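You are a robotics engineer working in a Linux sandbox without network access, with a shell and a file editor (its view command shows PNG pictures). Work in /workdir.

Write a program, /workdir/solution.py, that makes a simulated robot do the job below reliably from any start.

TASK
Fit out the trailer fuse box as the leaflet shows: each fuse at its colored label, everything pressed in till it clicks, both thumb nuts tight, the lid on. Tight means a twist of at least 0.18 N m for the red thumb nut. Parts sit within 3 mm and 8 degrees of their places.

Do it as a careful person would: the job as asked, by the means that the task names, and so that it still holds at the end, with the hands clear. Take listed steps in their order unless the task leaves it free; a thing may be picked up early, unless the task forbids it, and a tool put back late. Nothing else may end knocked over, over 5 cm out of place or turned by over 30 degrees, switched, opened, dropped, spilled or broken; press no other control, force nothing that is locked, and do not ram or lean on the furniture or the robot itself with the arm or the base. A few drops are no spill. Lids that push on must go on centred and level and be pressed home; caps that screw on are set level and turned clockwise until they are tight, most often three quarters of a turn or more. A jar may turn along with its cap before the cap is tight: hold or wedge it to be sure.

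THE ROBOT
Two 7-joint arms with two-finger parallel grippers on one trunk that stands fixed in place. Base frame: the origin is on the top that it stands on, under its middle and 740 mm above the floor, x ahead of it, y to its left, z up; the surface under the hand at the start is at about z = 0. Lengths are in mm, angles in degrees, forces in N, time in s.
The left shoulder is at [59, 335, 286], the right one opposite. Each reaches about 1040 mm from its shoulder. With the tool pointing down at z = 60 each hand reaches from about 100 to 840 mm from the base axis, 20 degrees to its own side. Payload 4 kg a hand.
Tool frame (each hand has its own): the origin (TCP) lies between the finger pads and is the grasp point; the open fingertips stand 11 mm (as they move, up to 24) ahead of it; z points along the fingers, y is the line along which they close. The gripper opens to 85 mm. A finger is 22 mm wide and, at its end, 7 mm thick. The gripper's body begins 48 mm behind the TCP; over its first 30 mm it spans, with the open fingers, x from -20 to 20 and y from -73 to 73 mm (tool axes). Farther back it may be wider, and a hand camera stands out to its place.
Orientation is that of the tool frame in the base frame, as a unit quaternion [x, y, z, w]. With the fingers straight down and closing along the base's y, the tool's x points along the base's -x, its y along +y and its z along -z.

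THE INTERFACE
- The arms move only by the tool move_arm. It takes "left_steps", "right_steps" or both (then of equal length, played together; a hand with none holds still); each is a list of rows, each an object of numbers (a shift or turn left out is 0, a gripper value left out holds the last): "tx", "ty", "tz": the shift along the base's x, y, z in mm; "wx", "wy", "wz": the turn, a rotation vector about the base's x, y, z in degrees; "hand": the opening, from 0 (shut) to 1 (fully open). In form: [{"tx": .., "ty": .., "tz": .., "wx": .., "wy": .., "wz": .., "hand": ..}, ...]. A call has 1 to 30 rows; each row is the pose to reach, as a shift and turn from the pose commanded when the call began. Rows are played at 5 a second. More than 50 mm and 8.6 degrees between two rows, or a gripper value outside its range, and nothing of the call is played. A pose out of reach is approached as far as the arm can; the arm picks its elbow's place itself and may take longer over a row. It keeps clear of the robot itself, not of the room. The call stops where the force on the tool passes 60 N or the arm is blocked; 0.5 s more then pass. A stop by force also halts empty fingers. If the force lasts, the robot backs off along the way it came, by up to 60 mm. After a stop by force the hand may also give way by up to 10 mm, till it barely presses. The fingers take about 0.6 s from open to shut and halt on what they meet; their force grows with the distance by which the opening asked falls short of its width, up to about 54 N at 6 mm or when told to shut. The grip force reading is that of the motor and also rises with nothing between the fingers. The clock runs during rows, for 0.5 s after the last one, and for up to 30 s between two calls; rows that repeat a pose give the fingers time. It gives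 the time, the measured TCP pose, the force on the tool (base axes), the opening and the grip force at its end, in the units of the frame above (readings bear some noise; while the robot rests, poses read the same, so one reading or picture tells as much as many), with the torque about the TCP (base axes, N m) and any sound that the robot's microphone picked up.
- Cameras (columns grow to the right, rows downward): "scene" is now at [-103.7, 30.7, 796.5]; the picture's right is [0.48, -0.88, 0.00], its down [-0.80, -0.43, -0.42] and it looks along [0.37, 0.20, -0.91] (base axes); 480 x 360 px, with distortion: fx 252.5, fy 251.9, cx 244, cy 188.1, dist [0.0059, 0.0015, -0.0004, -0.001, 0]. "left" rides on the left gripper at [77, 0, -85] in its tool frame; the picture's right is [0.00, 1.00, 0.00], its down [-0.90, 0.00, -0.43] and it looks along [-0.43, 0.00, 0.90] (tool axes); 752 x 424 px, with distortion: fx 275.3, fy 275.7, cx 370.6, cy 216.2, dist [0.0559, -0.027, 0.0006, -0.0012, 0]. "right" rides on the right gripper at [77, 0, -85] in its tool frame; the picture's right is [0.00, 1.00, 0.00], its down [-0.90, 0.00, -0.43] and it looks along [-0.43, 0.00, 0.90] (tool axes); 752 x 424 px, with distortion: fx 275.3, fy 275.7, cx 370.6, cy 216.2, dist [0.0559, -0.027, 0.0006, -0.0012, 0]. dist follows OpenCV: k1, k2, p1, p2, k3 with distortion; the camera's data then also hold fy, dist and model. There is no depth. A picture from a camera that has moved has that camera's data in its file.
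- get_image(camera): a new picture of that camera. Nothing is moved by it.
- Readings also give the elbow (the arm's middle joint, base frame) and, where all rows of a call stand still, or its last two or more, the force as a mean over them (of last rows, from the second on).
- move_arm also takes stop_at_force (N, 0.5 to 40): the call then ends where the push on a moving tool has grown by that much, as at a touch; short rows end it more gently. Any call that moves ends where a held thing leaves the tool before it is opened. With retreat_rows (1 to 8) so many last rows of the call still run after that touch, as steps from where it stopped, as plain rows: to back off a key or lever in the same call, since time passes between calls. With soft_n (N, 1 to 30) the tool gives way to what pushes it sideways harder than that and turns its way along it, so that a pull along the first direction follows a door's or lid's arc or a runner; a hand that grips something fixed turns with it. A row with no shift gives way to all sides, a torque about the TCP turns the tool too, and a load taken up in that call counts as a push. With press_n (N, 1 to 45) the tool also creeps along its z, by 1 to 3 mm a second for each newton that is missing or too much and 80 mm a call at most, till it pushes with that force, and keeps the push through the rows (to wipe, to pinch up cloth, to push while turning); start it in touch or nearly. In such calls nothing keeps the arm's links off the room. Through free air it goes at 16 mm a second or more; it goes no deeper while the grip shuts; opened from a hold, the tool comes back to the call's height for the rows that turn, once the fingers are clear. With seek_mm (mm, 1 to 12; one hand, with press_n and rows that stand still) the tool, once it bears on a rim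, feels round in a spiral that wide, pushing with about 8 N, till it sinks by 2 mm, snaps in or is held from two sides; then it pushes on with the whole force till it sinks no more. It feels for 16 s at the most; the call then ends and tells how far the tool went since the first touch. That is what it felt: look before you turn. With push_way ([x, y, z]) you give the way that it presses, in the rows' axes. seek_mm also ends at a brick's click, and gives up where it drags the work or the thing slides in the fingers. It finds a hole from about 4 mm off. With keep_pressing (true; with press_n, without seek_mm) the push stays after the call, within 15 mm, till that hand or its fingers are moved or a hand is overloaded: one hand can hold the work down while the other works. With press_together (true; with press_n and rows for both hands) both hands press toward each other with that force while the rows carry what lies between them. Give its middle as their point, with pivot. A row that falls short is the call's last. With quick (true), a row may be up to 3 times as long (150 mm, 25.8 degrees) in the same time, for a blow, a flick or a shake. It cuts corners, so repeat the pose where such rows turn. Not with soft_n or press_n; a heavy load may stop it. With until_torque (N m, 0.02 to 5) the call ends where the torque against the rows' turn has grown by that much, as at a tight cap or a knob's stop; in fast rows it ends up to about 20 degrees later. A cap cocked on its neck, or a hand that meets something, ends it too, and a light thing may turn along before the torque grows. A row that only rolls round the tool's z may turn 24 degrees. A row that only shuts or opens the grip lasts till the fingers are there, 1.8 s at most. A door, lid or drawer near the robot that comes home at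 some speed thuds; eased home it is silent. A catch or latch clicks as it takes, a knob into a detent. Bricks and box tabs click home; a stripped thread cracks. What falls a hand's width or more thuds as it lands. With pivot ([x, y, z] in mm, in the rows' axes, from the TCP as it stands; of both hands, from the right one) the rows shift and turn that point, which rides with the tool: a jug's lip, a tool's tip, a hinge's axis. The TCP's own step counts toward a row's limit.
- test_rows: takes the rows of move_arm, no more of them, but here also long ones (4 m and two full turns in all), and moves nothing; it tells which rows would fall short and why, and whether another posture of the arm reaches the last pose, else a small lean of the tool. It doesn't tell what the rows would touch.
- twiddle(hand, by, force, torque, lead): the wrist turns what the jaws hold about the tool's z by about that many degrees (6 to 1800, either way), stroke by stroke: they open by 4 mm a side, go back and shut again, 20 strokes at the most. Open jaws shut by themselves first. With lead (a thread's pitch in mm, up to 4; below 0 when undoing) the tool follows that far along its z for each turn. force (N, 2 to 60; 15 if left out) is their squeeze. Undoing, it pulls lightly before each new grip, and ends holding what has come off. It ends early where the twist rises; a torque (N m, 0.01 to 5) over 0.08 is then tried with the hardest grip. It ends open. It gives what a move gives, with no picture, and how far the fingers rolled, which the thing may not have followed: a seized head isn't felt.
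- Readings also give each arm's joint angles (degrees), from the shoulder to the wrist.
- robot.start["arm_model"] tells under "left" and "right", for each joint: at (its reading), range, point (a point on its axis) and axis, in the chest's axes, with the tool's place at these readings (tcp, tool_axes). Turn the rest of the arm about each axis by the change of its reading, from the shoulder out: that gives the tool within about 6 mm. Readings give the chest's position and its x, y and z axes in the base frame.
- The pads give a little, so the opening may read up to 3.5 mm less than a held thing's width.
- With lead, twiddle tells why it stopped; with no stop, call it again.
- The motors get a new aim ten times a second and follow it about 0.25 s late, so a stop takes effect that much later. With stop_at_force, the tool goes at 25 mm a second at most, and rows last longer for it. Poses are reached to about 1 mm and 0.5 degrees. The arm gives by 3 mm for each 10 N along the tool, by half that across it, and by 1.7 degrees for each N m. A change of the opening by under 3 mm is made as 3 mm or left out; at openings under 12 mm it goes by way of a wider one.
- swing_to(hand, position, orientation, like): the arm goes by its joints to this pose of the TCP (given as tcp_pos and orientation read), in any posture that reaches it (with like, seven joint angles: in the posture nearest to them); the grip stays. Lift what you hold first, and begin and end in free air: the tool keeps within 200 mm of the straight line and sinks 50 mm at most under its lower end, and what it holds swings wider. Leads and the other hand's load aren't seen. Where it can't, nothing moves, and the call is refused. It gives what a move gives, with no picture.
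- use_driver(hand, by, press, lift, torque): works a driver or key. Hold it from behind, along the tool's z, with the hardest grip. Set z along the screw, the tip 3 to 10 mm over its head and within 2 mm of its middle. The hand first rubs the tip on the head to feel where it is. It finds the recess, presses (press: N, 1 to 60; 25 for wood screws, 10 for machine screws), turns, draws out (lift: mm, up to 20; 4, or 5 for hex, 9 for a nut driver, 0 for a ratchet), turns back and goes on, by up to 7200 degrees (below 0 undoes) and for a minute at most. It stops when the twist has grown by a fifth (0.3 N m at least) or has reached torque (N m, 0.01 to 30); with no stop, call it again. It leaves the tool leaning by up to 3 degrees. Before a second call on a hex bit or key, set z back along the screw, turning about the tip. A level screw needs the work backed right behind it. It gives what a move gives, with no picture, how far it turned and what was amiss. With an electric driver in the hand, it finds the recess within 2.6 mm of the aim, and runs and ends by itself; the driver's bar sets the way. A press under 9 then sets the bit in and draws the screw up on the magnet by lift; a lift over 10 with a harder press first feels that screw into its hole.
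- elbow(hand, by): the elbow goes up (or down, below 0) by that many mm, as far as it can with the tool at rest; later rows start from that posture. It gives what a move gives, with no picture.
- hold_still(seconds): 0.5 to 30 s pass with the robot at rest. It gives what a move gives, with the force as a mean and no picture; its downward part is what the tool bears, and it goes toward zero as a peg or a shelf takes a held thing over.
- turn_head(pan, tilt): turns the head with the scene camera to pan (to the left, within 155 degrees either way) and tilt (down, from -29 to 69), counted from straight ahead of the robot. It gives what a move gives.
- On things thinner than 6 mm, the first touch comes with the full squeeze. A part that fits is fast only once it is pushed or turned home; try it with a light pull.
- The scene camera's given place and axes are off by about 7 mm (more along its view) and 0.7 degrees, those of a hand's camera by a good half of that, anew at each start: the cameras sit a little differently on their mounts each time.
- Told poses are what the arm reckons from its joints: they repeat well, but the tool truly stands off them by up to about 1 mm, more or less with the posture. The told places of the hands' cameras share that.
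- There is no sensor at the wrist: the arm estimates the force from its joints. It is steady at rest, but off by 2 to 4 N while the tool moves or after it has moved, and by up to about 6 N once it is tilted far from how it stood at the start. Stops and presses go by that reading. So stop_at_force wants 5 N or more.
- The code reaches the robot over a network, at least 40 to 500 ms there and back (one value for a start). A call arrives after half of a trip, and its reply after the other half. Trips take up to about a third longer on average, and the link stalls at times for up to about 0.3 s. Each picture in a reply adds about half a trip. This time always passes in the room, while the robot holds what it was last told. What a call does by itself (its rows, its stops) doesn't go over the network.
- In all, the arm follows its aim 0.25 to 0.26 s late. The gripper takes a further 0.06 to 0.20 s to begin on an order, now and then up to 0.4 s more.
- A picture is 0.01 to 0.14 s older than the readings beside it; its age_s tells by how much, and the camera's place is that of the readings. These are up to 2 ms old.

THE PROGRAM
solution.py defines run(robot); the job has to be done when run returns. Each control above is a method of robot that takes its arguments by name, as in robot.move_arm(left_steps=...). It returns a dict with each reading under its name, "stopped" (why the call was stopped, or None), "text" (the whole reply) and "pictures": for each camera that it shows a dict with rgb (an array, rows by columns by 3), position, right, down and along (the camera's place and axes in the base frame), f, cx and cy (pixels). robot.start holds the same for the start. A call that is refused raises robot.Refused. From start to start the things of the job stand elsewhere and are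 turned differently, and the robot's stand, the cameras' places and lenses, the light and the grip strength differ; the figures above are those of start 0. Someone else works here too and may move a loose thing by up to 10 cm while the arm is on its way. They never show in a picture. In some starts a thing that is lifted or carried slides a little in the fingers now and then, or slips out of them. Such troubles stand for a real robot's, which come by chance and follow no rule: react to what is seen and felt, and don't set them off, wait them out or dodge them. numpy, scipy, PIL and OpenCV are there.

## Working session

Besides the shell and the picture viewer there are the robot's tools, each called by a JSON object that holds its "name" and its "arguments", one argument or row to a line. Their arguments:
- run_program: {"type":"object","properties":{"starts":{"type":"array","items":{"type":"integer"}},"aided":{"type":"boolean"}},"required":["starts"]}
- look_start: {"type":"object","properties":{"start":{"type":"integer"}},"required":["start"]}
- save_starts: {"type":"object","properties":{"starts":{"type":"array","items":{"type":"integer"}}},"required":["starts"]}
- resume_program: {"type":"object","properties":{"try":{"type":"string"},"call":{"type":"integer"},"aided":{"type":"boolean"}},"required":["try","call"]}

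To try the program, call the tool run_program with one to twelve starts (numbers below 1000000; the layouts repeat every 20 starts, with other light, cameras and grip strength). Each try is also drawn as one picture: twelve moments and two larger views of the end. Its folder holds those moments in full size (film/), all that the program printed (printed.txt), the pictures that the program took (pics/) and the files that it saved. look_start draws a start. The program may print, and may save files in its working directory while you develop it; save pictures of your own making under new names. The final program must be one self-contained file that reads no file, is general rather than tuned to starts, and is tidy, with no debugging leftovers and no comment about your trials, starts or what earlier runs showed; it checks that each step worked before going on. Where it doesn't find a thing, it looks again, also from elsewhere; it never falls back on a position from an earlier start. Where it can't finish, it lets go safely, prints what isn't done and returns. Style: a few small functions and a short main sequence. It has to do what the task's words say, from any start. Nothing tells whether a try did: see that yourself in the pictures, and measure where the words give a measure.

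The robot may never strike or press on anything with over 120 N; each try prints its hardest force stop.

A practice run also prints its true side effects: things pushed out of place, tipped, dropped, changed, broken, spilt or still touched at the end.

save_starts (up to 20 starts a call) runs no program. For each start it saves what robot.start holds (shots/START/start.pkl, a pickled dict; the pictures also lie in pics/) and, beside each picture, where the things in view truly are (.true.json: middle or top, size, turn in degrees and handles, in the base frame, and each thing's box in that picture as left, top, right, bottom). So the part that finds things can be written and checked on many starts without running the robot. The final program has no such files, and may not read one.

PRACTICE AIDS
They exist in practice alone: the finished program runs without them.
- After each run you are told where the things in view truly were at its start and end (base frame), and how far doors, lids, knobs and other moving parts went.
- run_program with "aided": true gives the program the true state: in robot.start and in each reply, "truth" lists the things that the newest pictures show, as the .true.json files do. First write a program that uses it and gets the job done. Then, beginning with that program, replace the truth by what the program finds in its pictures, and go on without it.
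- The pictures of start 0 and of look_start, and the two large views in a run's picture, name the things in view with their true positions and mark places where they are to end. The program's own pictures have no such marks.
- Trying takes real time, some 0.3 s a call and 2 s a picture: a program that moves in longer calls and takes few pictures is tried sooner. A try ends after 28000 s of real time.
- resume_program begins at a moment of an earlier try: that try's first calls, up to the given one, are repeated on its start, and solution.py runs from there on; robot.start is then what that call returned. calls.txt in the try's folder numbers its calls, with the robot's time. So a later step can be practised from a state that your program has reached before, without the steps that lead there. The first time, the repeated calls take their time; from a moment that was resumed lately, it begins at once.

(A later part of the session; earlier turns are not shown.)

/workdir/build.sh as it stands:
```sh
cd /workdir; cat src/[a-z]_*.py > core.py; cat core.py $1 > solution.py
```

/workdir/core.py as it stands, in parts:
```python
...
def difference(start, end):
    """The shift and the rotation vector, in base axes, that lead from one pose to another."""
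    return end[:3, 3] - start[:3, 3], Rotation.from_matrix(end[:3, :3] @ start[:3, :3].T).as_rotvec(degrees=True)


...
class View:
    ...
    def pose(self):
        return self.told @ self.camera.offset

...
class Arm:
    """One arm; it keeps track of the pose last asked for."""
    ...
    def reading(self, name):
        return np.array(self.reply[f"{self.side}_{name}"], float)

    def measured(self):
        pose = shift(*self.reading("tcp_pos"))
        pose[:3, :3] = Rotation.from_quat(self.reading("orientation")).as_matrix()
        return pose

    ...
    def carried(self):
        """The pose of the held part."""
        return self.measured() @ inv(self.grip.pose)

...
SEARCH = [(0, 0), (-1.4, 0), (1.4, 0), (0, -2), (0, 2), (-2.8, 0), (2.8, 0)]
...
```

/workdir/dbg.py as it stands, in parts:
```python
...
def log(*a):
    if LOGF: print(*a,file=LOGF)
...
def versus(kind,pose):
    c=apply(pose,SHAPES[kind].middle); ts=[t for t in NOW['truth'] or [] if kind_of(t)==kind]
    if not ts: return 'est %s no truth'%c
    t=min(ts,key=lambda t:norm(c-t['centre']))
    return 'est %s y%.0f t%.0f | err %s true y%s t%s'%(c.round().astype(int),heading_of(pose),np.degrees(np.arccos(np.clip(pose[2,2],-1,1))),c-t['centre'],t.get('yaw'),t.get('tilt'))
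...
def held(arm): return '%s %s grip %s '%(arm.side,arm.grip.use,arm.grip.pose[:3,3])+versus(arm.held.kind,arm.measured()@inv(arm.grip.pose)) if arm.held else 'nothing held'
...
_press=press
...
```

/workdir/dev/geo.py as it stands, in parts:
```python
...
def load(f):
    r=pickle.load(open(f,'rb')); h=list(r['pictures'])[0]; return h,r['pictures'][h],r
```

```bash
cd /workdir && cat src/e_find.py; cat dbg.py; cat lg ev; ls
```

```text
# ---------------------------------------------------------------- finding the things

NEEDED = Counter([kind for kind, _ in SOCKETS + HOLDERS] + ["main fuse", "nut", "nut", "lid"])
GLIMPSE, CLOSE_LOOK, STILL_THERE = .15, .28, .15


def survey(bench, x=330):
    """Pictures of the whole table from high up."""
    views = []
    for arm in sorted(bench.arms, key=lambda arm: abs(arm.pose[1, 3])):
        outward = np.sign(SHOULDER[arm.side][1])
        for y, yaw in ((150, 90), (150, -90), (450, -90), (450, 90)):
            with suppress(Trouble):
                travel(bench, arm, flat(x, y * outward, yaw * outward, 380) @ DOWN, FULL_OPENING)
                views.append(arm.look())
        park(bench, arm)
    return views


def balance_colours(camera, views):
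    """Takes the grey of the table as the camera's white."""
    points = grid_points(0)[::7]
    points = points[(abs(points[:, :2] - (280, 100)) < (220, 450)).all(1)]
    colours = np.concatenate([sample(v.rgb, v.project(points[v.sees(points)])[None])[0] for v in views if v.camera is camera]) + np.float32(1)
    camera.cast = np.median(colours / colours.mean(1, keepdims=True), 0)
    View.layer.cache_clear()


def measure_box(arm, views, box):
    """The box as this arm sees it; its camera's offset is fitted along with it."""
    views = [view for view in views if view.camera is arm.camera and view.sees(apply(box, BOX.edges[:, :3])).mean() > .4]
    guides = [climb(BOX, [view], box, (4, 4, 3, 0, 0, 1), (4, 3, 2, 2, 1, 1), 50)[1] for view in views]
    return fit_edges(BOX, views, box, arm.camera, guides)


def place_leaflet(bench, box):
    rows = [np.array([box @ flat(x, y, yaw) @ LEAFLET_LEAN for x, y in product(np.r_[180:330:8, 100:180:8], np.r_[0:160:10, -160:0:10])])
            for yaw in range(-24, 25, 3)]
    leaflet = np.concatenate(rows)[np.argmax([likeness(LEAFLET, bench.views, poses, 3) for poses in rows])]
    bench.fixtures[LEAFLET_AND_STAND] = climb(LEAFLET, bench.views, leaflet, (4, 4, 0, 0, 0, 1), (3, 2, 2))[1]


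def place_box(bench):
    """Finds the box and calibrates both hands' cameras on it."""
    for x in (330, 250, 420):
        bench.views += survey(bench, x)
        for arm in bench.arms:
            balance_colours(arm.camera, bench.views)
        box, quality = rough_place(bench.views, BOX.solids, 22, range(0, 360, 3))
        if quality > .55:
            break
    else:
        raise Trouble("the fuse box is not in sight")
    place_leaflet(bench, box)
    for arm in bench.arms:
        bench.views += look_round(bench, apply(box, (0, -30, 0)), 165, arms=[arm])
        arm.box, arm.camera.doubt = measure_box(arm, bench.views, box), 2
    if norm(np.ravel(difference(*(arm.box for arm in bench.arms)))) > 4:
        raise Trouble("the two hands don't agree on the place of the fuse box")
    bench.fixtures[BOX] = bench.fixtures[CABLE] = arm.box
    place_leaflet(bench, arm.box)


def place_rack(bench):
    """Finds the rack and looks at it from close by; returns these views."""
    box = bench.fixtures[BOX]
    rack = rough_place(bench.views, RACK.solids[:3], 22, heading_of(box) + np.arange(-42, 43, 3), box[:2, 3], 600, (.3, 2, 2))[0]
    rack = max((climb(RACK, bench.views, rack @ turn(z=yaw), (8, 8, 0, 0, 0, 2), (4, 3, 2, 2, 1), 60) for yaw in (-10, 0, 10)), key=itemgetter(0))[1]
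    views = look_round(bench, apply(rack, (-30, 0, 0)), 165)
    bench.fixtures[RACK] = climb(RACK, views, rack, (1.5, 1.5, 0, 0, 0, .5), (2, 2, 1, 1, 1), 60)[1]
    bench.ground = height_map([(shape, bench.fixtures[shape]) for shape in (BOX, CABLE, RACK)])
    return views


def stock_rack(bench, views):
    """Notes the parts that stand at their places in the rack."""
    for kinds, x, y in RACK_PLACES:
        place, fits = bench.fixtures[RACK] @ shift(x, y, 22), []
        for kind in kinds:
            score, pose = climb(BODIES.get(SHAPES[kind], SHAPES[kind]), best_views(views, place[:3, 3]), place, (1, 1, 0, 0, 0, 1), (2, 1, 1), 40)
            fits.append((score - .13 * (kind == "breaker"), Part(kind, pose, measured=True)))
        score, part = max(fits, key=itemgetter(0))
        if score > .11:
            bench.parts.append(part)


def best_views(views, spot):
    around = spot + 20 * np.array([(1, 0, 0), (-1, 0, 0), (0, 1, 0), (0, -1, 0)])
    return sorted((view for view in views if view.sees(around).all()), key=lambda view: norm(view.pose[:3, 3] - spot))[:3]


def is_open(bench, spot):
    """Whether a spot near the box might hold a part that isn't known yet."""
    taken = [(shape, pose) for shape, pose in bench.fixtures.items() if shape is not RACK] + [(part.shape, part.pose) for part in bench.parts]
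    return norm(apply(inv(bench.fixtures[BOX]), spot) - (0, -130, 0)) < 560 and all(shape.gap(np.r_[spot, 0][None], pose) > 2 for shape, pose in taken)


def likely_spots(bench, views, kind, near):
    """Where the views may show a part of this kind, the likeliest first. A flasher that stands on its head shows white only."""
    paints, box = {"teal": 1, "white": .25} if kind == "flasher" else {SHAPES[kind].solids[0].paint: 1}, bench.fixtures[BOX]
    heights = cv2.dilate(bench.ground[::GRID_STEP, ::GRID_STEP], np.ones((5, 5))) + (7 if kind in FUSES else 17)
    focus, span, blanks = (apply(box, (0, -280, 0)), 3000, bench.blanks[kind]) if near is None else (near, 600, [])
    rated = [(norm((spot - focus)[:2]) / span - weight * strength, spot) for paint, weight in paints.items()
             for strength, spot in patches(views, paint, heights, [(solid, box) for solid in BOX.solids if solid.paint == paint != "mirror"])]
    return [spot for _, spot in sorted(rated, key=itemgetter(0))
            if is_open(bench, spot) and best_views(views, spot) and all(norm((spot - blank)[:2]) > 20 for blank in blanks)]


def take_stock(bench, views, kind, near=None, least=GLIMPSE):
    """Notes the likeliest places of the parts of a kind that are still missing; fresh views, near a spot, also overrule earlier guesses."""
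    missing = NEEDED[kind] - sum(part.kind == kind and (near is None or part.measured) for part in bench.parts)
    if missing > 0 and kind == "lid":
        pose, quality = rough_place(views, SHAPES[kind].solids, 60, range(0, 180, 5), weights=(1, 6, 6))
        bench.parts += [Part(kind, pose)] * bool(quality > .3)
    elif missing > 0:
        spots = likely_spots(bench, views, kind, near)[:missing + (6 if near is None else 2)]
        fits = [(*recognise(kind, best_views(views, spot), spot, bench.ground), spot) for spot in spots]
        for score, pose, spot in sorted(fits, key=lambda fit: fit[1][2, 3] / 300 - fit[0]):
            part = Part(kind, pose)
            if missing and score > least and is_open(bench, part.middle):
                bench.parts.append(part)
                missing -= 1
            elif missing and near is None:
                bench.blanks[kind].append(spot)


def measure(bench, part, views):
    """Fits a part anew to close views of its place; forgets it if it isn't there."""
    if part.kind == "lid":
        score, pose = climb(part.shape, views, part.pose, (8, 8, 0, 0, 0, 4), (4, 4, 3, 3, 2, 2, 1, 1))
    else:
        score, pose = recognise(part.kind, views, part.middle, bench.ground)
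    if score > CLOSE_LOOK / (2 if part.kind == "lid" else 1):
        part.pose, part.measured = pose, True
    else:
        bench.parts.remove(part)
        bench.blanks[part.kind].append(part.middle)


def measure_around(bench, spot, views):
    for part in bench.loose():
        if not part.measured and norm(part.middle - spot) < 70:
            measure(bench, part, views)


def examine(bench, part):
    """Looks at a part and its neighbours from close by, and there also for more of its kind."""
    spot = part.middle
    views = look_round(bench, spot, 175 if part.kind == "lid" else 112)
    measure_around(bench, spot, views)
    take_stock(bench, views, part.kind, spot, CLOSE_LOOK)
    measure_around(bench, spot, views)


def find(bench, kind):
    """A loose part of a kind, measured from close by. Looks again, and from elsewhere, if none is known."""
    for x in (330, 230, 430, None):
        for _ in range(4):
            if not bench.loose(kind):
                take_stock(bench, bench.views, kind)
            for part in sorted(bench.loose(kind), key=lambda part: not part.measured)[:1]:
                if not part.measured:
                    examine(bench, part)
                if part.measured:
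                    return part
        if x:
            bench.views, bench.blanks = survey(bench, x), defaultdict(list)
    raise Trouble(f"no {kind} is to be found")


def get_bearings(bench):
    """Finds the box, the leaflet, the rack and the loose parts."""
    bench.parts, bench.views = [], []
    place_box(bench)
    views = place_rack(bench)
    stock_rack(bench, views)
    bench.views += views
    for kind in sorted(NEEDED, key=lambda kind: kind == "relay"):
        take_stock(bench, bench.views, kind)


# ======== debugging harness (never part of the final program)
import sys,pickle,time,os,traceback,json,io,glob
np.set_printoptions(precision=1,suppress=True,linewidth=200)
TOL=.06; STEP0=None; RESUME=None; ONLY=None; LOGF=None; NOW=dict(n=0,clock=0,truth=[],tag='')
def log(*a):
    if LOGF: print(*a,file=LOGF)
def xy(p): return '(%.1f,%.1f,%.1f y%.0f t%.0f)'%(*p[:3,3],heading_of(p),np.degrees(np.arccos(np.clip(p[2,2],-1,1))))
def kind_of(t):
    for k in ('main fuse','nut','lid','flasher','relay','breaker','red','orange','yellow','green','blue'):
        if k in t['name']: return k
def versus(kind,pose):
    c=apply(pose,SHAPES[kind].middle); ts=[t for t in NOW['truth'] or [] if kind_of(t)==kind]
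    if not ts: return 'est %s no truth'%c
    t=min(ts,key=lambda t:norm(c-t['centre']))
    return 'est %s y%.0f t%.0f | err %s true y%s t%s'%(c.round().astype(int),heading_of(pose),np.degrees(np.arccos(np.clip(pose[2,2],-1,1))),c-t['centre'],t.get('yaw'),t.get('tilt'))
class Proxy:
    def __init__(s,robot): s._r=robot; s.start=robot.start; s.Refused=robot.Refused
    def __getattr__(s,name):
        f=getattr(s._r,name)
        def call(**k):
            NOW['n']+=1
            try: r=f(**k)
            except s.Refused as e:
                log('   #%d %s REFUSED %s'%(NOW['n'],name,str(e)[:150])); raise
            if r.get('truth'): NOW['truth']=r['truth']
            if 'clock' in r:
                NOW['clock']=r['clock']
                for side in ('left','right'):
                    if side+'_steps' in k or k.get('hand')==side:
                        opt={a:b for a,b in k.items() if a not in('left_steps','right_steps','hand','position','orientation','like','push_way','soft_n','torque','lead','by')}
                        log('   #%d %.0fs %s %s n%d %s ->'%(NOW['n'],r['clock'],name[:5],side[0],len(k.get(side+'_steps',[])),opt or ''),np.array(r[side+'_tcp_pos']),'F',np.array(r[side+'_force']),*(['M',np.array(r[side+'_moment']).round(2).tolist()] if abs(r[side+'_force'][2])>6 or name=='twiddle' else []),'w',r[side+'_gripper_width'],
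                            ('STOP '+r['stopped'].split('hand): ')[-1][:60]) if r['stopped'] else '',('HEARD '+str(r['heard'])) if r.get('heard') else '',[l[:230] for l in r['text'].split('\n') if not l.startswith(('left','right','clock','chest','head','heard','stopped in','truth','stops so')) and ('press_n' in k or name=='twiddle')] or '')
            return r
        return call
def registry():
    g=globals(); reg={k:v for k,v in g.items() if isinstance(v,Shape) or isinstance(v,type) and k in('Part','Bench','Arm','Camera','View','Grip','Shape','Solid')}
    reg.update({'S'+k:v for k,v in SHAPES.items()}); reg.update({'B'+k:BODIES[v] for k,v in SHAPES.items() if v in BODIES}); return reg
def dump(obj,f):
    names={id(v):k for k,v in registry().items()}
    class P(pickle.Pickler):
        def persistent_id(s,o):
            if isinstance(o,Proxy): return 'robot'
            if id(o) in names: return names[id(o)]
            if isinstance(o,np.ndarray) and id(o) in ARR: return ARR[id(o)][0]
            if isinstance(o,np.ndarray) and o.size>1e6: return 'ground'
    with open(f,'wb') as h: P(h).dump(obj)
ARR={}; SEEN=[]
def undump(f,robot=None):
    reg=registry(); reg['robot']=robot; reg['ground']=None; folder=os.path.dirname(f)
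    class U(pickle.Unpickler):
        def persistent_load(s,k):
            if isinstance(k,str): return reg[k]
            if k[0]=='free': a=cv2.imdecode(np.frombuffer(k[1],np.uint8),0)
            else:
                p='%s/v_%04d.bin'%k[1]; a=cv2.imdecode(np.fromfile(p,np.uint8),1) if os.path.exists(p) else np.full((424,752,3),128,np.uint8)
            ARR[id(a)]=(k,a); return a
    o=U(open(f,'rb')).load()
    b=o.get('bench') if isinstance(o,dict) else None
    if b and isinstance(b.blanks,list): b.blanks=defaultdict(list,{k:list(b.blanks) for k in SHAPES})
    if b and RACK in b.fixtures: b.ground=height_map([(k,b.fixtures[k]) for k in (BOX,CABLE,RACK)])
    return o
def _look(self):
    pic=self.robot.get_image(camera=self.side)['pictures'][self.side]; v=View(pic,self.camera,self.measured(),self.width); v.n=NOW['n']; v.truth=NOW['truth']; v.tool=self.measured(); v.opening=self.width; v.side=self.side
    for k in [k for k,(_,a) in ARR.items() if sys.getrefcount(a)<=3]: del ARR[k]
    ARR[id(v.rgb)]=(('rgb',(os.getcwd(),len(SEEN)),self.side,v.lens.tolist(),list(pic['dist'])),v.rgb); ARR[id(v.free)]=(('free',cv2.imencode('.png',v.free)[1].tobytes()),v.free)
    cv2.imencode('.png',v.rgb)[1].tofile('v_%04d.bin'%len(SEEN)); SEEN.append(0); log('   #%d look %s'%(v.n,self.side)); return v
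Arm.look=_look
def wrap(name,after=None,before=None,save=False):
    f=globals().get(name)
    if not f: return
    def g(*a,**k):
        if before: log(' >',name,before(*a,**k))
        if save and LOGF: dump(dict(bench=BENCH[0],args=a,truth=NOW['truth']),'a_%04d_%s.pk'%(NOW['n'],name))
        try: r=f(*a,**k)
        except Trouble as t: log(' !',name,t); raise
        if after: log(' <',name,after(r,*a,**k))
        return r
    globals()[name]=g
BENCH=[None]; FAILS=[]; MAXFAIL=1
def held(arm): return '%s %s grip %s '%(arm.side,arm.grip.use,arm.grip.pose[:3,3])+versus(arm.held.kind,arm.measured()@inv(arm.grip.pose)) if arm.held else 'nothing held'
wrap('place_box',lambda r,b:[xy(a.box) for a in b.arms])
wrap('place_rack',lambda r,b:xy(b.fixtures[RACK]))
wrap('get_bearings',lambda r,b:''.join('\n      %s %s m%d'%(p.kind,xy(p.pose),p.measured) for p in b.parts))
wrap('take_stock',lambda r,b,v,k,*a,**kw:(k,[xy(p.pose) for p in b.loose(k)]),save=True)
wrap('measure',lambda r,b,p,v:(p.kind,p in b.parts,versus(p.kind,p.pose)),save=True)
wrap('recognise',lambda r,k,*a,**kw:(k,'%.2f'%r[0],xy(r[1])))
wrap('plan_shift',lambda r,b,p:r and (r[0].side,r[1].use,r[1].width,r[2],xy(p.pose@r[1].pose)),save=True)
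wrap('plan_pick',lambda r,b,p,s:r and (r[0].side,r[1].use,r[2],xy(p.pose@r[1].pose)),save=True)
wrap('still_there',lambda r,*a:r if r is None or np.ndim(r)==0 else xy(r),save=True)
wrap('pick',lambda r,b,a,*x:held(a))
wrap('check_hold',lambda r,a,*v,**k:'%.2f %.2f %s%s '%(*r[:2],*difference(np.eye(4),r[2]))+held(a),save=True)
wrap('check_roll',lambda r,a:held(a),save=True)
wrap('confirm',lambda r,b,a,p:xy(r),save=False)
wrap('hand_over',None,lambda *a:'')
wrap('travel',None,lambda b,a,g,o=None:(a.side,xy(g)))
for name in ('set_down','recover','examine','survey','tighten','push_home'): wrap(name,lambda r,*a,**k:r if isinstance(r,(bool,np.bool_,float)) else '',lambda *a,**k:'')
_press=press
def press(arm,seat,force):
    global LOGF
    keep,LOGF=LOGF,None; n=NOW['n']; idle=arm.reading('force'); rl=Arm.relax; top=[]
    Arm.relax=lambda a:(top.append(a.reading('force')-idle),rl(a))[1]
    try: _press(arm,seat,force)
    finally: LOGF=keep; Arm.relax=rl
    log(' < press #%d n%d'%(NOW['n'],NOW['n']-n),arm.clicked,arm.carried[:3,3]-seat[:3,3],'F',top[0],arm.reply.get('heard') or '')
_bring=bring
def bring(bench,kind,seats):
    arm,seat=_bring(bench,kind,seats)
    if PEEK:
        v=close_look(bench,arm); log(' < peek',held(arm),'seat y%.0f'%heading_of(seat))
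    return arm,seat
PEEK=True
def run(robot):
    global LOGF,RESUME,ONLY
    LOGF=open('log.txt','w',buffering=1); robot=Proxy(robot); t0=time.process_time(); first=-1
    if RESUME and '*' in RESUME:
        hit=[(os.path.dirname(f),int(l.split()[1])) for f in glob.glob('/workdir/runs/'+RESUME+'/log.txt') for l in open(f) if l.startswith('STEP') and abs(float(l.split()[-3])-robot.start['clock'])<TOL and (not STEP0 or int(l.split()[1])==STEP0)]
        RESUME='%s/ck_%02d.pk'%hit[0]; log('RESUME',RESUME)
        if isinstance(ONLY,int): ONLY=list(range(hit[0][1],hit[0][1]+ONLY))
    if RESUME:
        ck=undump(RESUME,robot); bench=ck['bench']; first=ck['step']; NOW.update(ck['now'])
        for a in bench.arms: a.clicked=False; a.reply=robot.start if 'clock' in robot.start else a.reply
    else: bench=Bench(robot); [setattr(a,'reply',{k:v for k,v in a.reply.items() if k!='pictures'}) for a in bench.arms]
    BENCH[0]=bench
    try:
        for i,step in enumerate(steps(),-1):
            if i<first or ONLY and i not in ONLY and i>=0: continue
            if i>=0: dump(dict(bench=bench,step=i,now=dict(NOW)),'ck_%02d.pk'%i)
            log('STEP',i,step[0],'call',NOW['n'],'clock',NOW['clock'],'cpu %.0f'%(time.process_time()-t0))
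            if not attempt(bench,*step): print('Not done:',step[0]); log('NOT DONE'); FAILS.append(i)
            if len(FAILS)>=MAXFAIL: break
        withdraw(bench)
    except Exception:
        log(traceback.format_exc()); print(traceback.format_exc()[-600:])
    log('END call',NOW['n'],'clock',NOW['clock'],'cpu %.0f'%(time.process_time()-t0))
#!/bin/sh
# lg run fromstep tostep [pattern] : condensed log (default: only events)
awk -v a="$2" -v b="${3:-$2}" '/^STEP/{p=($2>=a&&$2<=b)} p' runs/$1/log.txt | grep "${4:-^STEP\| ! \|< measure\|< plan_[a-z]* (\|< pick\|< check\|< peek\|< press\|STOP.*left\|> set_down\|> push_home\|> survey\|HEARD}" | sed 's/  */ /g; s/np.float64//g; s/\[ /[/g; s/; the commanded.*//' | cut -c1-${W:-135}
#!/bin/sh
# ev RUNPREFIX : unusual events of a batch
for f in runs/$1*/log.txt; do echo "== $(dirname $f | cut -c6-) $(tail -1 $f)"; awk '/^STEP/{st=$2" "$3} /< peek/{pk=$0; sub(/.*\| err/,"err",pk); sub(/seat.*/,"",pk); n=0} /< press/{n++; if(($5=="False" && st!~/main|thumb/) || n>1) {print st, (n==1?pk:""), $0}} / ! /&&!/travel|hand_over|confirm/{print st,$0} /> push_home|> survey/&&st!~/^-1/{print st,$0} /STOP/&&!/twidd.*twist|stop_at_force|left the tool/{print st,$0}' $f | sed 's/  */ /g; s/\[ /[/g; s/< press //; s/; the commanded.*//' | cut -c1-${W:-150} | uniq -c | sed 's/^ *1 //'; done
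base.py
build.sh
cfg.py
core.py
dbg.py
dev
ev
exp1.py
exp2.py
explore.py
lg
old
pics
rec.py
runs
shots
solution.py
src
start0
tmp
```

```bash
cd /workdir && ls runs | tail -12; W=220 ./lg 025_start4 10 10 . | head -90
```

```text
021_start8
022_start11
023_start3
024_start4
025_start0
025_start10
025_start12
025_start13
025_start4
025_start5
025_start8
025_start9
STEP 10 orange at (-47, 40) call 798 clock 1350.4 cpu 102
 > examine 
 > travel ('right', '(206.9,69.7,112.0 y-160 t180)')
 #799 1358s swing r n0 -> [206.6 69.1 111.6] F [0.1 -0.3 -0.2] w 17.6 
 #800 1359s move_ r n1 -> [206.6 69.4 111.8] F [0.1 -0.3 -0.3] w 85.2 
 #801 look right
 > travel ('right', '(251.4,122.8,112.0 y80 t180)')
 #802 1367s swing r n0 -> [251.4 122.4 111.7] F [0. -0.2 -0.8] w 85.2 
 #803 1368s move_ r n1 -> [251.4 122.4 111.7] F [0. -0.2 -0.8] w 85.2 
 #804 look right
 > travel ('right', '(275.1,57.7,112.0 y-40 t180)')
 #805 1375s swing r n0 -> [275.2 57.9 111.9] F [-0.7 -1. 0.5] w 85.2 
 #806 1376s move_ r n1 -> [275.2 57.9 111.7] F [-0.7 -1. 0.6] w 85.2 
 #807 look right
 < recognise ('orange', '0.51', '(253.6,89.2,8.6 y81 t96)')
 < measure ('orange', True, 'est [250 87 8] y81 t96 | err [-0.2 -0.1 -0.9] true y-58.0 t97')
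 < take_stock ('orange', ['(253.6,89.2,8.6 y81 t96)'])
 < examine 
 < plan_pick ('left', 'hand over', (40.0), '(251.0,84.7,26.7 y-149 t170)')
 > travel ('right', '(290.0,-600.0,330.0 y10 t180)')
 #808 1386s swing r n0 -> [290.1 -600.4 330.1] F [0.7 0.2 -0.7] w 85.2 
 #809 1387s move_ r n1 -> [290.2 -600.3 330. ] F [0.8 0.2 -0.7] w 85.2 
 > travel ('left', '(249.6,76.1,75.9 y-149 t170)')
 #810 1393s swing l n0 -> [247.4 62.7 149.4] F [1.1 -0.1 0.3] w 85.2 
 #811 1394s move_ l n3 -> [249.3 76.1 76. ] F [0.2 -0.4 1.8] w 40.0 
 #812 look left
 < confirm (253.3,89.9,8.6 y82 t96)
 #813 1396s move_ l n2 -> [249.3 76. 76. ] F [0.2 -1.3 1.7] w 40.0 
 #814 1399s move_ l n3 {'stop_at_force': 12} -> [250.7 85.6 27. ] F [0.1 -0.2 0.2] w 40.0 
 #815 1400s move_ l n2 -> [250.8 85.4 27.3] F [1.4 -0.5 1.1] w 29.1 
 #816 1402s move_ l n2 -> [250.6 85.7 77. ] F [0.5 -0.1 -1.3] w 29.1 
 < pick left hand over grip [-19.3 -0. 2.3] est [249 88 58] y80 t97 | err [-0.7 0.8 -1.3] true y-58.0 t96
 > hand_over 
 > travel ('left', '(410.0,0.0,210.0 y-90 t135)')
 #817 1402s move_ l n1 -> [249. 80. 110.] F [1.4 -1.1 -1.5] w 29.1 
 #818 1407s swing l n0 -> [410.1 0.4 210.2] F [0.3 0.2 -0.6] w 29.1 
 #819 1408s move_ l n1 -> [409.7 0.4 210. ] F [0.1 -0.2 -0.5] w 29.1 
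 > travel ('right', '(410.0,-70.0,252.7 y-0 t135)')
 #820 1412s swing r n0 -> [409.5 -69.5 252.7] F [-0.1 -0.5 1.1] w 85.2 
 #821 1413s move_ r n1 -> [409.8 -69.8 252.9] F [0. -0.3 1.2] w 50.4 
 #822 look left
 #823 look right
 < check_hold 0.41 0.47 [-0.4 0.7 -0.6][0. -2.9 0. ] left hand over grip [-19.3 -0. 2.3] est [410 -15 198] y-90 t45 | err [-2.3 -0.8 -1.1] true y-2.0 t45
 #824 1415s move_ r n2 -> [410.1 -55.8 238.7] F [-0.9 0.2 1.7] w 25.2 
 #825 1417s move_ r n2 {'stop_at_force': 12} -> [409.5 -34.3 216.9] F [-0.4 -1. 2.4] w 25.2 
 #826 1419s move_ r n2 -> [409.7 -34.1 218. ] F [0. 2.1 4.7] w 9.2 
 #827 1420s move_ l n2 -> [409.7 0.2 209.6] F [0.5 -0.2 -0.4] w 53.6 
 #828 1422s move_ l n2 -> [409.5 36. 245.4] F [0.8 -2.1 -0.9] w 53.6 
 > travel ('left', '(290.0,600.0,330.0 y-10 t180)')
 #829 1424s move_ l n4 -> [294.6 131.9 245.4] F [-0.5 -0.8 0.2] w 53.6 
 #830 1428s swing l n0 -> [289.7 600. 329.9] F [-0.5 -1. -0.4] w 53.6 
 #831 1429s move_ l n1 -> [289.7 600.1 329.9] F [0.7 -0.2 -1.1] w 85.2 
 > travel ('right', '(202.8,310.0,102.0 y90 t180)')
 #832 1431s move_ r n2 -> [410.5 -77.4 261.2] F [-0.3 0.3 1.2] w 8.8 
 #833 1436s swing r n0 -> [203.4 310.2 260.2] F [0.2 -0.2 -0.4] w 8.8 
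 #834 1438s move_ r n6 -> [202.8 310.7 102.2] F [0.1 -1.9 0.3] w 8.8 
 #835 1439s move_ r n2 {'stop_at_force': 12} -> [202.9 310. 81.8] F [-0.6 -0.1 0. ] w 8.8 
 #836 look right
 < peek right fit grip [0. 0. 32.] est [203 310 54] y0 t0 | err [-0.1 -2. -0.7] true y90.0 t0 seat y0
 #837 1441s move_ r n2 -> [202.8 310.1 83.1] F [0.2 0. 0.3] w 8.8 
 < press #874 n37 False [0.1 -1.5 1.5] F [-0.5 -0.8 0.2] 
 > push_home 
 #875 1484s move_ r n2 -> [202.6 306.6 68.5] F [-0.5 -0.9 0.8] w 17.6 
 #876 1485s move_ r n2 -> [202.1 303.4 118.1] F [0.4 -0.5 -0.2] w 17.6 
 > travel ('right', '(202.8,310.0,94.2 y-180 t180)')
 ! travel there is no free way for the arm
 > travel ('right', '(202.8,310.0,117.0 y90 t180)')
 #877 1487s move_ r n3 -> [203.1 309.8 117.4] F [1. -1.2 -0.6] w 17.6 
 #878 1490s move_ r n1 {'stop_at_force': 12} -> [203. 309.9 68.9] F [-0.1 -1. -0.1] w 17.6 
 ! push_home it doesn't click
 > recover 
 #879 1490s swing l n0 -> [289.7 600.1 329.9] F [1.3 -0.4 -0.5] w 85.2 
 #880 1492s swing r n0 -> [203. 309.9 69. ] F [-0.1 -0.9 -0.1] w 17.6 
 #881 1493s move_ r n2 -> [203. 309.9 69. ] F [-0.1 -1.1 0. ] w 8.8 
 #882 1496s move_ r n1 {'stop_at_force': 40} -> [203. 307.4 65.2] F [1.3 5.5 -14.2] M [0.54, 0.08, -0.06] w 9.2 STOP the arm was blocked
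 #883 1497s swing r n0 -> [203. 307.5 65.2] F [-0.2 -1.5 -1. ] w 8.8 
 #884 1498s move_ r n2 -> [203. 307.5 65.3] F [-0.1 -1.1 0.3] w 17.6 
 #885 1499s move_ r n2 -> [203.5 307.6 115. ] F [0.1 -0.9 -0.6] w 17.6 
 > travel ('right', '(290.0,-600.0,330.0 y10 t180)')
 #886 1502s move_ r n4 -> [170.3 161.2 115.1] F [0.5 0.6 0.3] w 17.6 
 #887 1508s swing r n0 -> [289.9 -600.4 330.2] F [0.4 -1.5 0.5] w 17.6 
 #888 1510s move_ r n1 -> [290.2 -600.2 329.9] F [0.6 -1.5 0.6] w 85.2 
 > travel ('left', '(213.0,324.7,230.0 y-120 t180)')
 #889 1513s swing l n0 -> [213.2 324.5 230.1] F [1.3 1.7 -0.3] w 85.2 
 #890 1514s move_ l n1 -> [213.5 324.6 230.1] F [1.1 1.5 0.1] w 85.2 
 #891 look left
 > travel ('left', '(243.0,307.4,230.0 y-0 t180)')
 #892 1522s swing l n0 -> [242.7 307.4 229.8] F [0.2 -0.9 -1. ] w 85.2 
 #893 1523s move_ l n1 -> [242.7 307.4 229.9] F [0.2 -1. -1. ] w 85.2 
 #894 look left
```

```bash
cd /workdir && W=200 ./lg 025_start4 0 0; echo; W=200 ./lg 025_start10 0 0; echo; W=200 ./lg 025_start9 0 0; grep -h "place_box" runs/025_*/log.txt
```

```text
STEP 0 relay at (47, 78) call 57 clock 167.7 cpu 57
 < measure ('relay', True, 'est [118 52 14] y-136 t90 | err [0.1 0.6 0. ] true y119.0 t90')
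 < measure ('relay', True, 'est [126 101 14] y-92 t90 | err [0. 0.4 0. ] true y75.0 t90')
 < plan_shift ('right', 'shift', (31.0), (47.0), '(125.0,44.5,28.5 y-46 t165)')
 < pick right shift grip [-1.5 -14.5 17. ] est [119 51 64] y-137 t90 | err [0.7 -0.4 0.4] true y112.0 t90
 > set_down 
 < plan_pick ('right', 'hand over', (47.0), '(494.3,-2.5,29.0 y-30 t180)')
 < plan_pick ('right', 'hand over', (47.0), '(121.0,101.5,29.0 y-2 t180)')
 < pick right hand over grip [-1.5 -15.2 2.4] est [125 102 64] y-93 t90 | err [-0.7 0.3 0. ] true y84.0 t90
 < check_hold 0.29 0.30 [-0.7 1.3 0.3][1.7 -0. -0. ] right hand over grip [-1.5 -15.2 2.4] est [350 14 203] y-0 t45 | err [-0.1 -0.9 0. ] true y-90.0 t45
 < peek left fit grip [0. 0. 35.3] est [294 349 57] y-0 t0 | err [0.1 -0.5 0.2] true y-90.0 t0 seat y-0
 < press #130 n23 False [2.6 -0. 3.3] F [4.3 -0.6 55.3] 
 < press #141 n10 False [0.7 0. 10.7] F [0.2 0.3 23.1] 
 < press #163 n21 False [1.4 -0.3 2.8] F [2.3 -2.5 52.3] 
 < press #174 n10 False [0.2 -0.2 10.2] F [-2. -1.9 22.8] 
 < press #197 n22 False [0.1 -0.5 2.8] F [0.9 -3.5 52.3] 
 < press #220 n22 False [4.6 -0. 2.7] F [-1.3 0.8 4.3] 
 < press #242 n21 False [1.3 -0.1 0.9] F [4.2 -0.8 53.4] 
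 > push_home 
 < press #255 n9 False [0.5 1.4 11.2] F [1.8 5.1 22.6] 
 ! push_home it doesn't click
 < peek left fit grip [0. 0. 35.3] est [294 349 58] y-0 t0 | err [-3.9 -0.4 -3.3] true y-90.0 t30 seat y-0
 < press #288 n23 False [0.2 -0.7 1.5] F [1. -2. 52.4] 
 > push_home 
 < press #301 n10 False [0.6 0.2 10.7] F [-0.4 0.8 25.2] 
 ! push_home it doesn't click
 > set_down 
 < plan_pick ('left', 'fit', 44, '(491.5,-120.0,47.3 y0 t180)')
 < measure ('relay', False, 'est [490 -120 20] y0 t0 | err [-35. 1. 4.5] true y-103.0 t90')
 < measure ('relay', True, 'est [525 -121 16] y44 t90 | err [-0.1 -0.3 0.5] true y-103.0 t90')
 < plan_pick ('right', 'hand over', (44.0), '(517.6,-119.6,29.3 y-13 t180)')
 < pick right hand over grip [-15.2 -0. -0.3] est [526 -121 66] y84 t90 | err [0.6 -0.4 -0.1] true y-103.0 t90
 < check_hold 0.39 0.39 [0.2 0.3 -0.2][0. 0.1 -0. ] right hand over grip [-15.2 -0. -0.3] est [410 15 206] y90 t45 | err [-0. -0.1 0.8] true y0.0 t45
 < peek left fit grip [0. 0. 35.3] est [294 348 57] y-0 t0 | err [-0.9 -0.5 1.2] true y-90.0 t1 seat y-0
 < press #372 n21 True [0.9 -0.9 -0.1] F [-1.9 0.1 39.3] 

STEP 0 relay at (47, 78) call 57 clock 170.8 cpu 53
 < measure ('relay', True, 'est [252 20 16] y-66 t85 | err [0.1 -0.1 -0.3] true y-90.0 t87')
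 < plan_pick ('right', 'hand over', (47.0), '(247.0,15.7,30.1 y24 t171)')
 < pick right hand over grip [-1.5 -15.4 2.4] est [252 20 66] y-66 t85 | err [0.3 -0.2 -0.4] true y-89.0 t87
 < check_hold 0.31 0.33 [0. -1.1 -0.8][-3.8 -0. 0. ] right hand over grip [-1.5 -15.4 2.4] est [410 15 143] y-0 t45 | err [-0.1 0.7 -0.2] true y-90.0 t47
 < peek left fit grip [0. 0. 35.3] est [345 298 57] y-0 t0 | err [-0.3 0.5 0.2] true y-90.0 t2 seat y-0
 < press #115 n24 False [1.4 -0.2 3.7] F [1.8 0.5 55.6] 
 < press #136 n20 True [3.1 0.6 -0.8] F [6.4 5.7 27.8] 

STEP 0 relay at (47, 78) call 57 clock 177.2 cpu 57
 < measure ('relay', True, 'est [318 -658 14] y-32 t90 | err [0.6 -0.4 0. ] true y-139.0 t90')
 < plan_pick ('right', 'hand over', (47.0), '(315.0,-662.6,29.0 y-122 t180)')
 < pick right hand over grip [-1.5 -15. 2.2] est [318 -658 64] y-33 t90 | err [0.4 -0.3 -0.6] true y-47.0 t90
 < check_hold 0.23 0.25 [0.3 0.7 -1.8][-0.9 -0. -0. ] right hand over grip [-1.5 -15. 2.2] est [410 14 143] y-0 t45 | err [0.3 0.2 2.3] true y-90.0 t48
 < peek left fit grip [0. 0. 35.3] est [396 -52 57] y-0 t0 | err [-0.3 0.8 1.2] true y-90.0 t3 seat y-0
 < press #122 n32 False [1.6 -0.6 4.5] F [4.8 -0.3 54.9] 
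 < press #137 n14 False [-0. -0.1 11.9] F [-2.3 0.5 24.9] 
 < press #167 n29 True [-0.5 -0. 1. ] F [0.4 -2.2 43.2] 
 < place_box ['(249.6,270.5,0.0 y0 t0)', '(249.6,270.3,0.0 y0 t0)']
 < place_box ['(299.2,219.3,0.0 y-0 t0)', '(299.7,219.3,0.0 y0 t0)']
 < place_box ['(349.8,-30.0,0.0 y-0 t0)', '(350.0,-30.1,0.0 y0 t0)']
 < place_box ['(349.7,-129.8,0.0 y0 t0)', '(349.4,-129.8,0.0 y-0 t0)']
 < place_box ['(248.9,270.7,0.0 y-0 t0)', '(249.8,270.1,0.0 y0 t0)']
 < place_box ['(350.2,220.0,0.0 y-0 t0)', '(350.7,220.9,0.0 y-0 t0)']
 < place_box ['(349.9,-30.8,0.0 y-0 t0)', '(349.3,-31.2,0.0 y0 t0)']
 < place_box ['(350.1,-130.0,0.0 y-0 t0)', '(350.5,-130.2,0.0 y-0 t0)']
```

```bash
cd /workdir && grep -h -B3 "< press" runs/025_*/log.txt | grep -A3 "peek" | head -0; for f in runs/025_*/log.txt; do awk -v f=$(dirname $f | cut -c10-) '/^STEP/{st=$2" "$3} /< peek/{pk=$0; side=$3; sub(/.*est/,"est",pk); sub(/seat.*/,"",pk)} /< press/&&st~/relay|flasher/{print f, st, side, pk, $0; pk=""}' $f; done | sed 's/  */ /g; s/\[ /[/g; s/< press #[0-9]* //; s/y-*0 t0 | //; s/true y-*[0-9.]* //' | grep -v "^start4 0" | cut -c1-150; cat cfg.py; python3 -c "
import json,glob
print(json.load(open(glob.glob('shots/4/pics/*left*.true.json')[0])))" | cut -c1-900
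```

```text
start0 0 relay left est [294 348 58] err [0.4 0.1 1.5] t0 n20 True [0.5 -0.1 0.8] F [0.5 0.8 35.2] 
start0 1 flasher left est [295 297 60] err [-0.2 -0.2 0.6] t1 n18 True [0.1 -0.6 0.5] F [-0.2 -1.7 27.4] 
start0 2 relay left est [295 245 57] err [-0.5 -0.2 0.3] t1 n16 True [0.1 -0.2 0.6] F [0.4 -0.9 20.5] 
start0 3 relay left est [295 193 57] err [0. -0.2 1.1] t0 n18 True [0.4 -0.1 1.1] F [0.3 -0.1 28.8] 
start10 0 relay left est [345 298 57] err [-0.3 0.5 0.2] t2 n24 False [1.4 -0.2 3.7] F [1.8 0.5 55.6] 
start10 0 relay left n20 True [3.1 0.6 -0.8] F [6.4 5.7 27.8] 
start10 1 flasher right est [345 245 60] err [0.1 0.3 0.6] t1 n18 True [0.3 1. 0.6] F [1.5 -1.7 14.1] 
start10 2 relay left est [345 193 58] err [-0.3 -0.6 0.6] t2 n19 True [0.2 -0.1 1.7] F [-0.6 -0.1 32.4] 
start10 3 relay right est [345 141 58] err [0.5 0.1 0.7] t0 n23 True [0.6 0.5 1. ] F [0.8 3.3 28. ] 
start12 0 relay left est [395 48 57] err [-0.6 -0.8 0.2] t0 n22 True [-0.2 -0.3 0. ] F [-2. 0.1 28.3] 
start12 1 flasher left est [396 -4 59] err [0.6 0.4 0.7] t1 n17 True [0.6 -0.1 1. ] F [2.5 0.4 17.6] 
start12 2 relay left est [395 -56 58] err [0.3 -0.7 1.5] t0 n18 True [0.8 -0.3 1.6] F [0.1 -0.6 20.2] 
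start12 3 relay right est [395 -108 58] err [0.4 -1.3 0.7] t1 n25 True [0.5 0.1 0.8] F [-1.2 1.8 43.5] 
start13 0 relay left est [395 -52 57] err [-0.7 -0.5 -0.9] t0 n21 True [-0. -0.2 -0.6] F [-3. -1.1 22.6] 
start13 1 flasher left est [395 -104 61] err [-0.6 0. 0.5] t1 n20 True [0.1 -0.6 0.6] F [-2.7 0.6 22.8] 
start13 2 relay left est [395 -155 58] err [-0.9 -0.2 0. ] t0 n25 True [-0.1 -0.4 0.5] F [-2. -0.3 29.1] 
start13 3 relay left est [395 -207 57] err [-1.1 -0.4 -0.8] t0 n30 True [-0.5 -0.4 0.2] F [-0.2 -0.4 34.2] 
start4 1 flasher right est [296 296 59] err [2.8 -0.4 0.1] t2 n30 True [3. 0.3 0.6] F [2.3 4.3 30.5] 
start4 2 relay right est [295 244 57] err [2.1 0.1 1.4] t1 n32 True [1.5 0.6 1.5] F [4.5 2.4 41.8] 
start4 3 relay left est [294 193 57] err [0.1 0. 0.4] t0 n17 True [1.3 -0.2 1.1] F [1.5 -0.8 24.5] 
start5 0 relay left est [396 298 57] err [0.5 -0.2 0.2] t0 n19 True [0.1 -0.1 0.8] F [-0.9 -0.8 29.5] 
start5 1 flasher left est [396 246 59] err [0.1 -0.9 -1. ] t0 n17 True [-0.6 -0.3 -0.5] F [-3.4 -0.6 17.1] 
start5 2 relay right est [396 195 57] err [1.9 1. -0.2] t0 n26 True [1.1 0.3 0.9] F [1.5 -1.2 30. ] 
start5 3 relay left est [396 142 57] err [-0.2 -0. -0.2] t1 n18 True [0.2 -0.6 0.6] F [1.8 -2.5 22.1] 
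start8 0 relay left est [395 47 57] err [-1.9 -0.6 0.1] t0 n27 True [-2.2 0.1 0.9] F [1.2 -1.5 43.7] 
start8 1 flasher left est [395 -5 59] err [-0.8 -1.1 0.1] t2 n21 True [-0.4 0.1 -0.3] F [4.7 -0.2 25.1] 
start8 2 relay left est [396 -57 58] err [-1.3 -1.1 0.8] t1 n24 True [-1.1 0.1 0.9] F [-2.2 -4.3 30.7] 
start8 3 relay left est [395 -109 57] err [-1.6 -0.7 0.2] t0 n22 True [-0.7 -0.4 1. ] F [-1.7 0. 25.9] 
start9 0 relay left est [396 -52 57] err [-0.3 0.8 1.2] t3 n32 False [1.6 -0.6 4.5] F [4.8 -0.3 54.9] 
start9 0 relay left n14 False [-0. -0.1 11.9] F [-2.3 0.5 24.9] 
start9 0 relay left n29 True [-0.5 -0. 1. ] F [0.4 -2.2 43.2] 
start9 1 flasher left est [396 -104 59] err [-0.8 -0. 0.4] t1 n18 True [-0.4 0.3 0.9] F [-4.5 1.6 17.2] 
start9 2 relay left est [395 -156 58] err [-0.9 -0.3 -0.4] t2 n28 True [-0.8 0. -0.2] F [-2.1 -0.5 35.4] 
start9 3 relay right est [396 -208 58] err [0.3 -0.1 0.7] t0 n18 True [-0.4 0.2 0.9] F [-2.6 0.9 22.4] 
TRIES=4; MAXFAIL=2
{'time_s': 0.0, 'things': [{'name': 'main fuse', 'centre': [206.0, -21.0, 29.0], 'size': [22.0, 82.0, 13.0], 'yaw': -2.0, 'tilt': 0, 'foot_top_z': [22.0, 35.0], 'box': [112, -55, 190, -23]}, {'name': 'green blade fuse', 'centre': [255.0, -129.0, 27.0], 'size': [29.0, 9.0, 33.0], 'yaw': -92.0, 'tilt': 0, 'foot_top_z': [10.0, 43.0], 'box': [47, 6, 89, 22]}, {'name': 'yellow blade fuse', 'centre': [301.0, -85.0, 27.0], 'size': [29.0, 9.0, 33.0], 'yaw': -92.0, 'tilt': 0, 'foot_top_z': [10.0, 43.0], 'box': [99, 53, 139, 64]}, {'name': 'circuit breaker', 'centre': [298.0, -177.0, 32.0], 'size': [29.0, 9.0, 43.0], 'yaw': -92.0, 'tilt': 0, 'foot_top_z': [10.0, 53.0], 'box': [20, 49, 65, 63]}, {'name': 'orange blade fuse', 'centre': [260.0, 9.0, 27.0], 'size': [29.0, 9.0, 33.0], 'yaw': -92.0, 'tilt': 0, 'foot_top_z': [10.0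, 43.0], 'box': [166, 11, 206, 26]}, {'name': 'blue blade fuse', 'centre': 
```

```bash
cd /workdir && python3 - <<'E'
import re
s=open('dbg.py').read()
old=s[s.index("_press=press"):s.index("_bring=bring")]
new='''_press=press; VERBOSE=0
def press(arm,seat,force,*more):
    global LOGF
    keep,LOGF=LOGF,None; n=NOW['n']; idle=arm.reading('force'); m0=arm.reading('moment'); nt=Arm.note; top=[(idle*0,'')]
    def note(a,r):
        out=nt(a,r); f=a.reading('force')-idle
        if out or r.get('heard') or abs(f[2])>abs(top[-1][0][2]): top.append((f,(out or '').split('hand): ')[-1][:40]))
        if VERBOSE:
            t=''
            if VERBOSE>1 and a.held: a.robot.get_image(camera=a.side); t=versus(a.held.kind,a.carried).split('|')[1]
            print('     ',a.carried[:3,3]-seat[:3,3],'cmd',a.pose[:3,3]-a.measured()[:3,3],'rot',difference(a.pose,a.measured())[1],'F',f,'M',(a.reading('moment')-m0).round(2).tolist(),t,(out or '')[-70:],r.get('heard') or '',file=keep)
        return out
    Arm.note=note
    try: _press(arm,seat,force,*more)
    finally: LOGF=keep; Arm.note=nt
    log(' < press #%d n%d'%(NOW['n'],NOW['n']-n),arm.clicked,arm.carried[:3,3]-seat[:3,3],'F',max((f for f,_ in top),key=lambda f:f[2]),*['STOP '+w for _,w in top if w],arm.reply.get('heard') or '')
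'''
open('dbg.py','w').write(s.replace(old,new))
E
cat > cfg.py <<'E'
TRIES=1; MAXFAIL=1; RESUME='025_start4'; RESUME='025_*4'; ONLY=1; VERBOSE=2; SEARCH=SEARCH[:3]
E
sh build.sh "dbg.py cfg.py"; grep -n "^ *5[5-8]" runs/025_start4/calls.txt | head
```

```text
55:55 166.8 s swing_to
56:56 167.7 s move_arm
57:57 168.0 s get_image
58:58 200.2 s move_arm
550:550 1019.5 s swing_to
551:551 1020.9 s move_arm
552:552 1022.6 s move_arm
553:553 1022.8 s get_image
554:554 1024.1 s move_arm
555:555 1025.2 s move_arm
```

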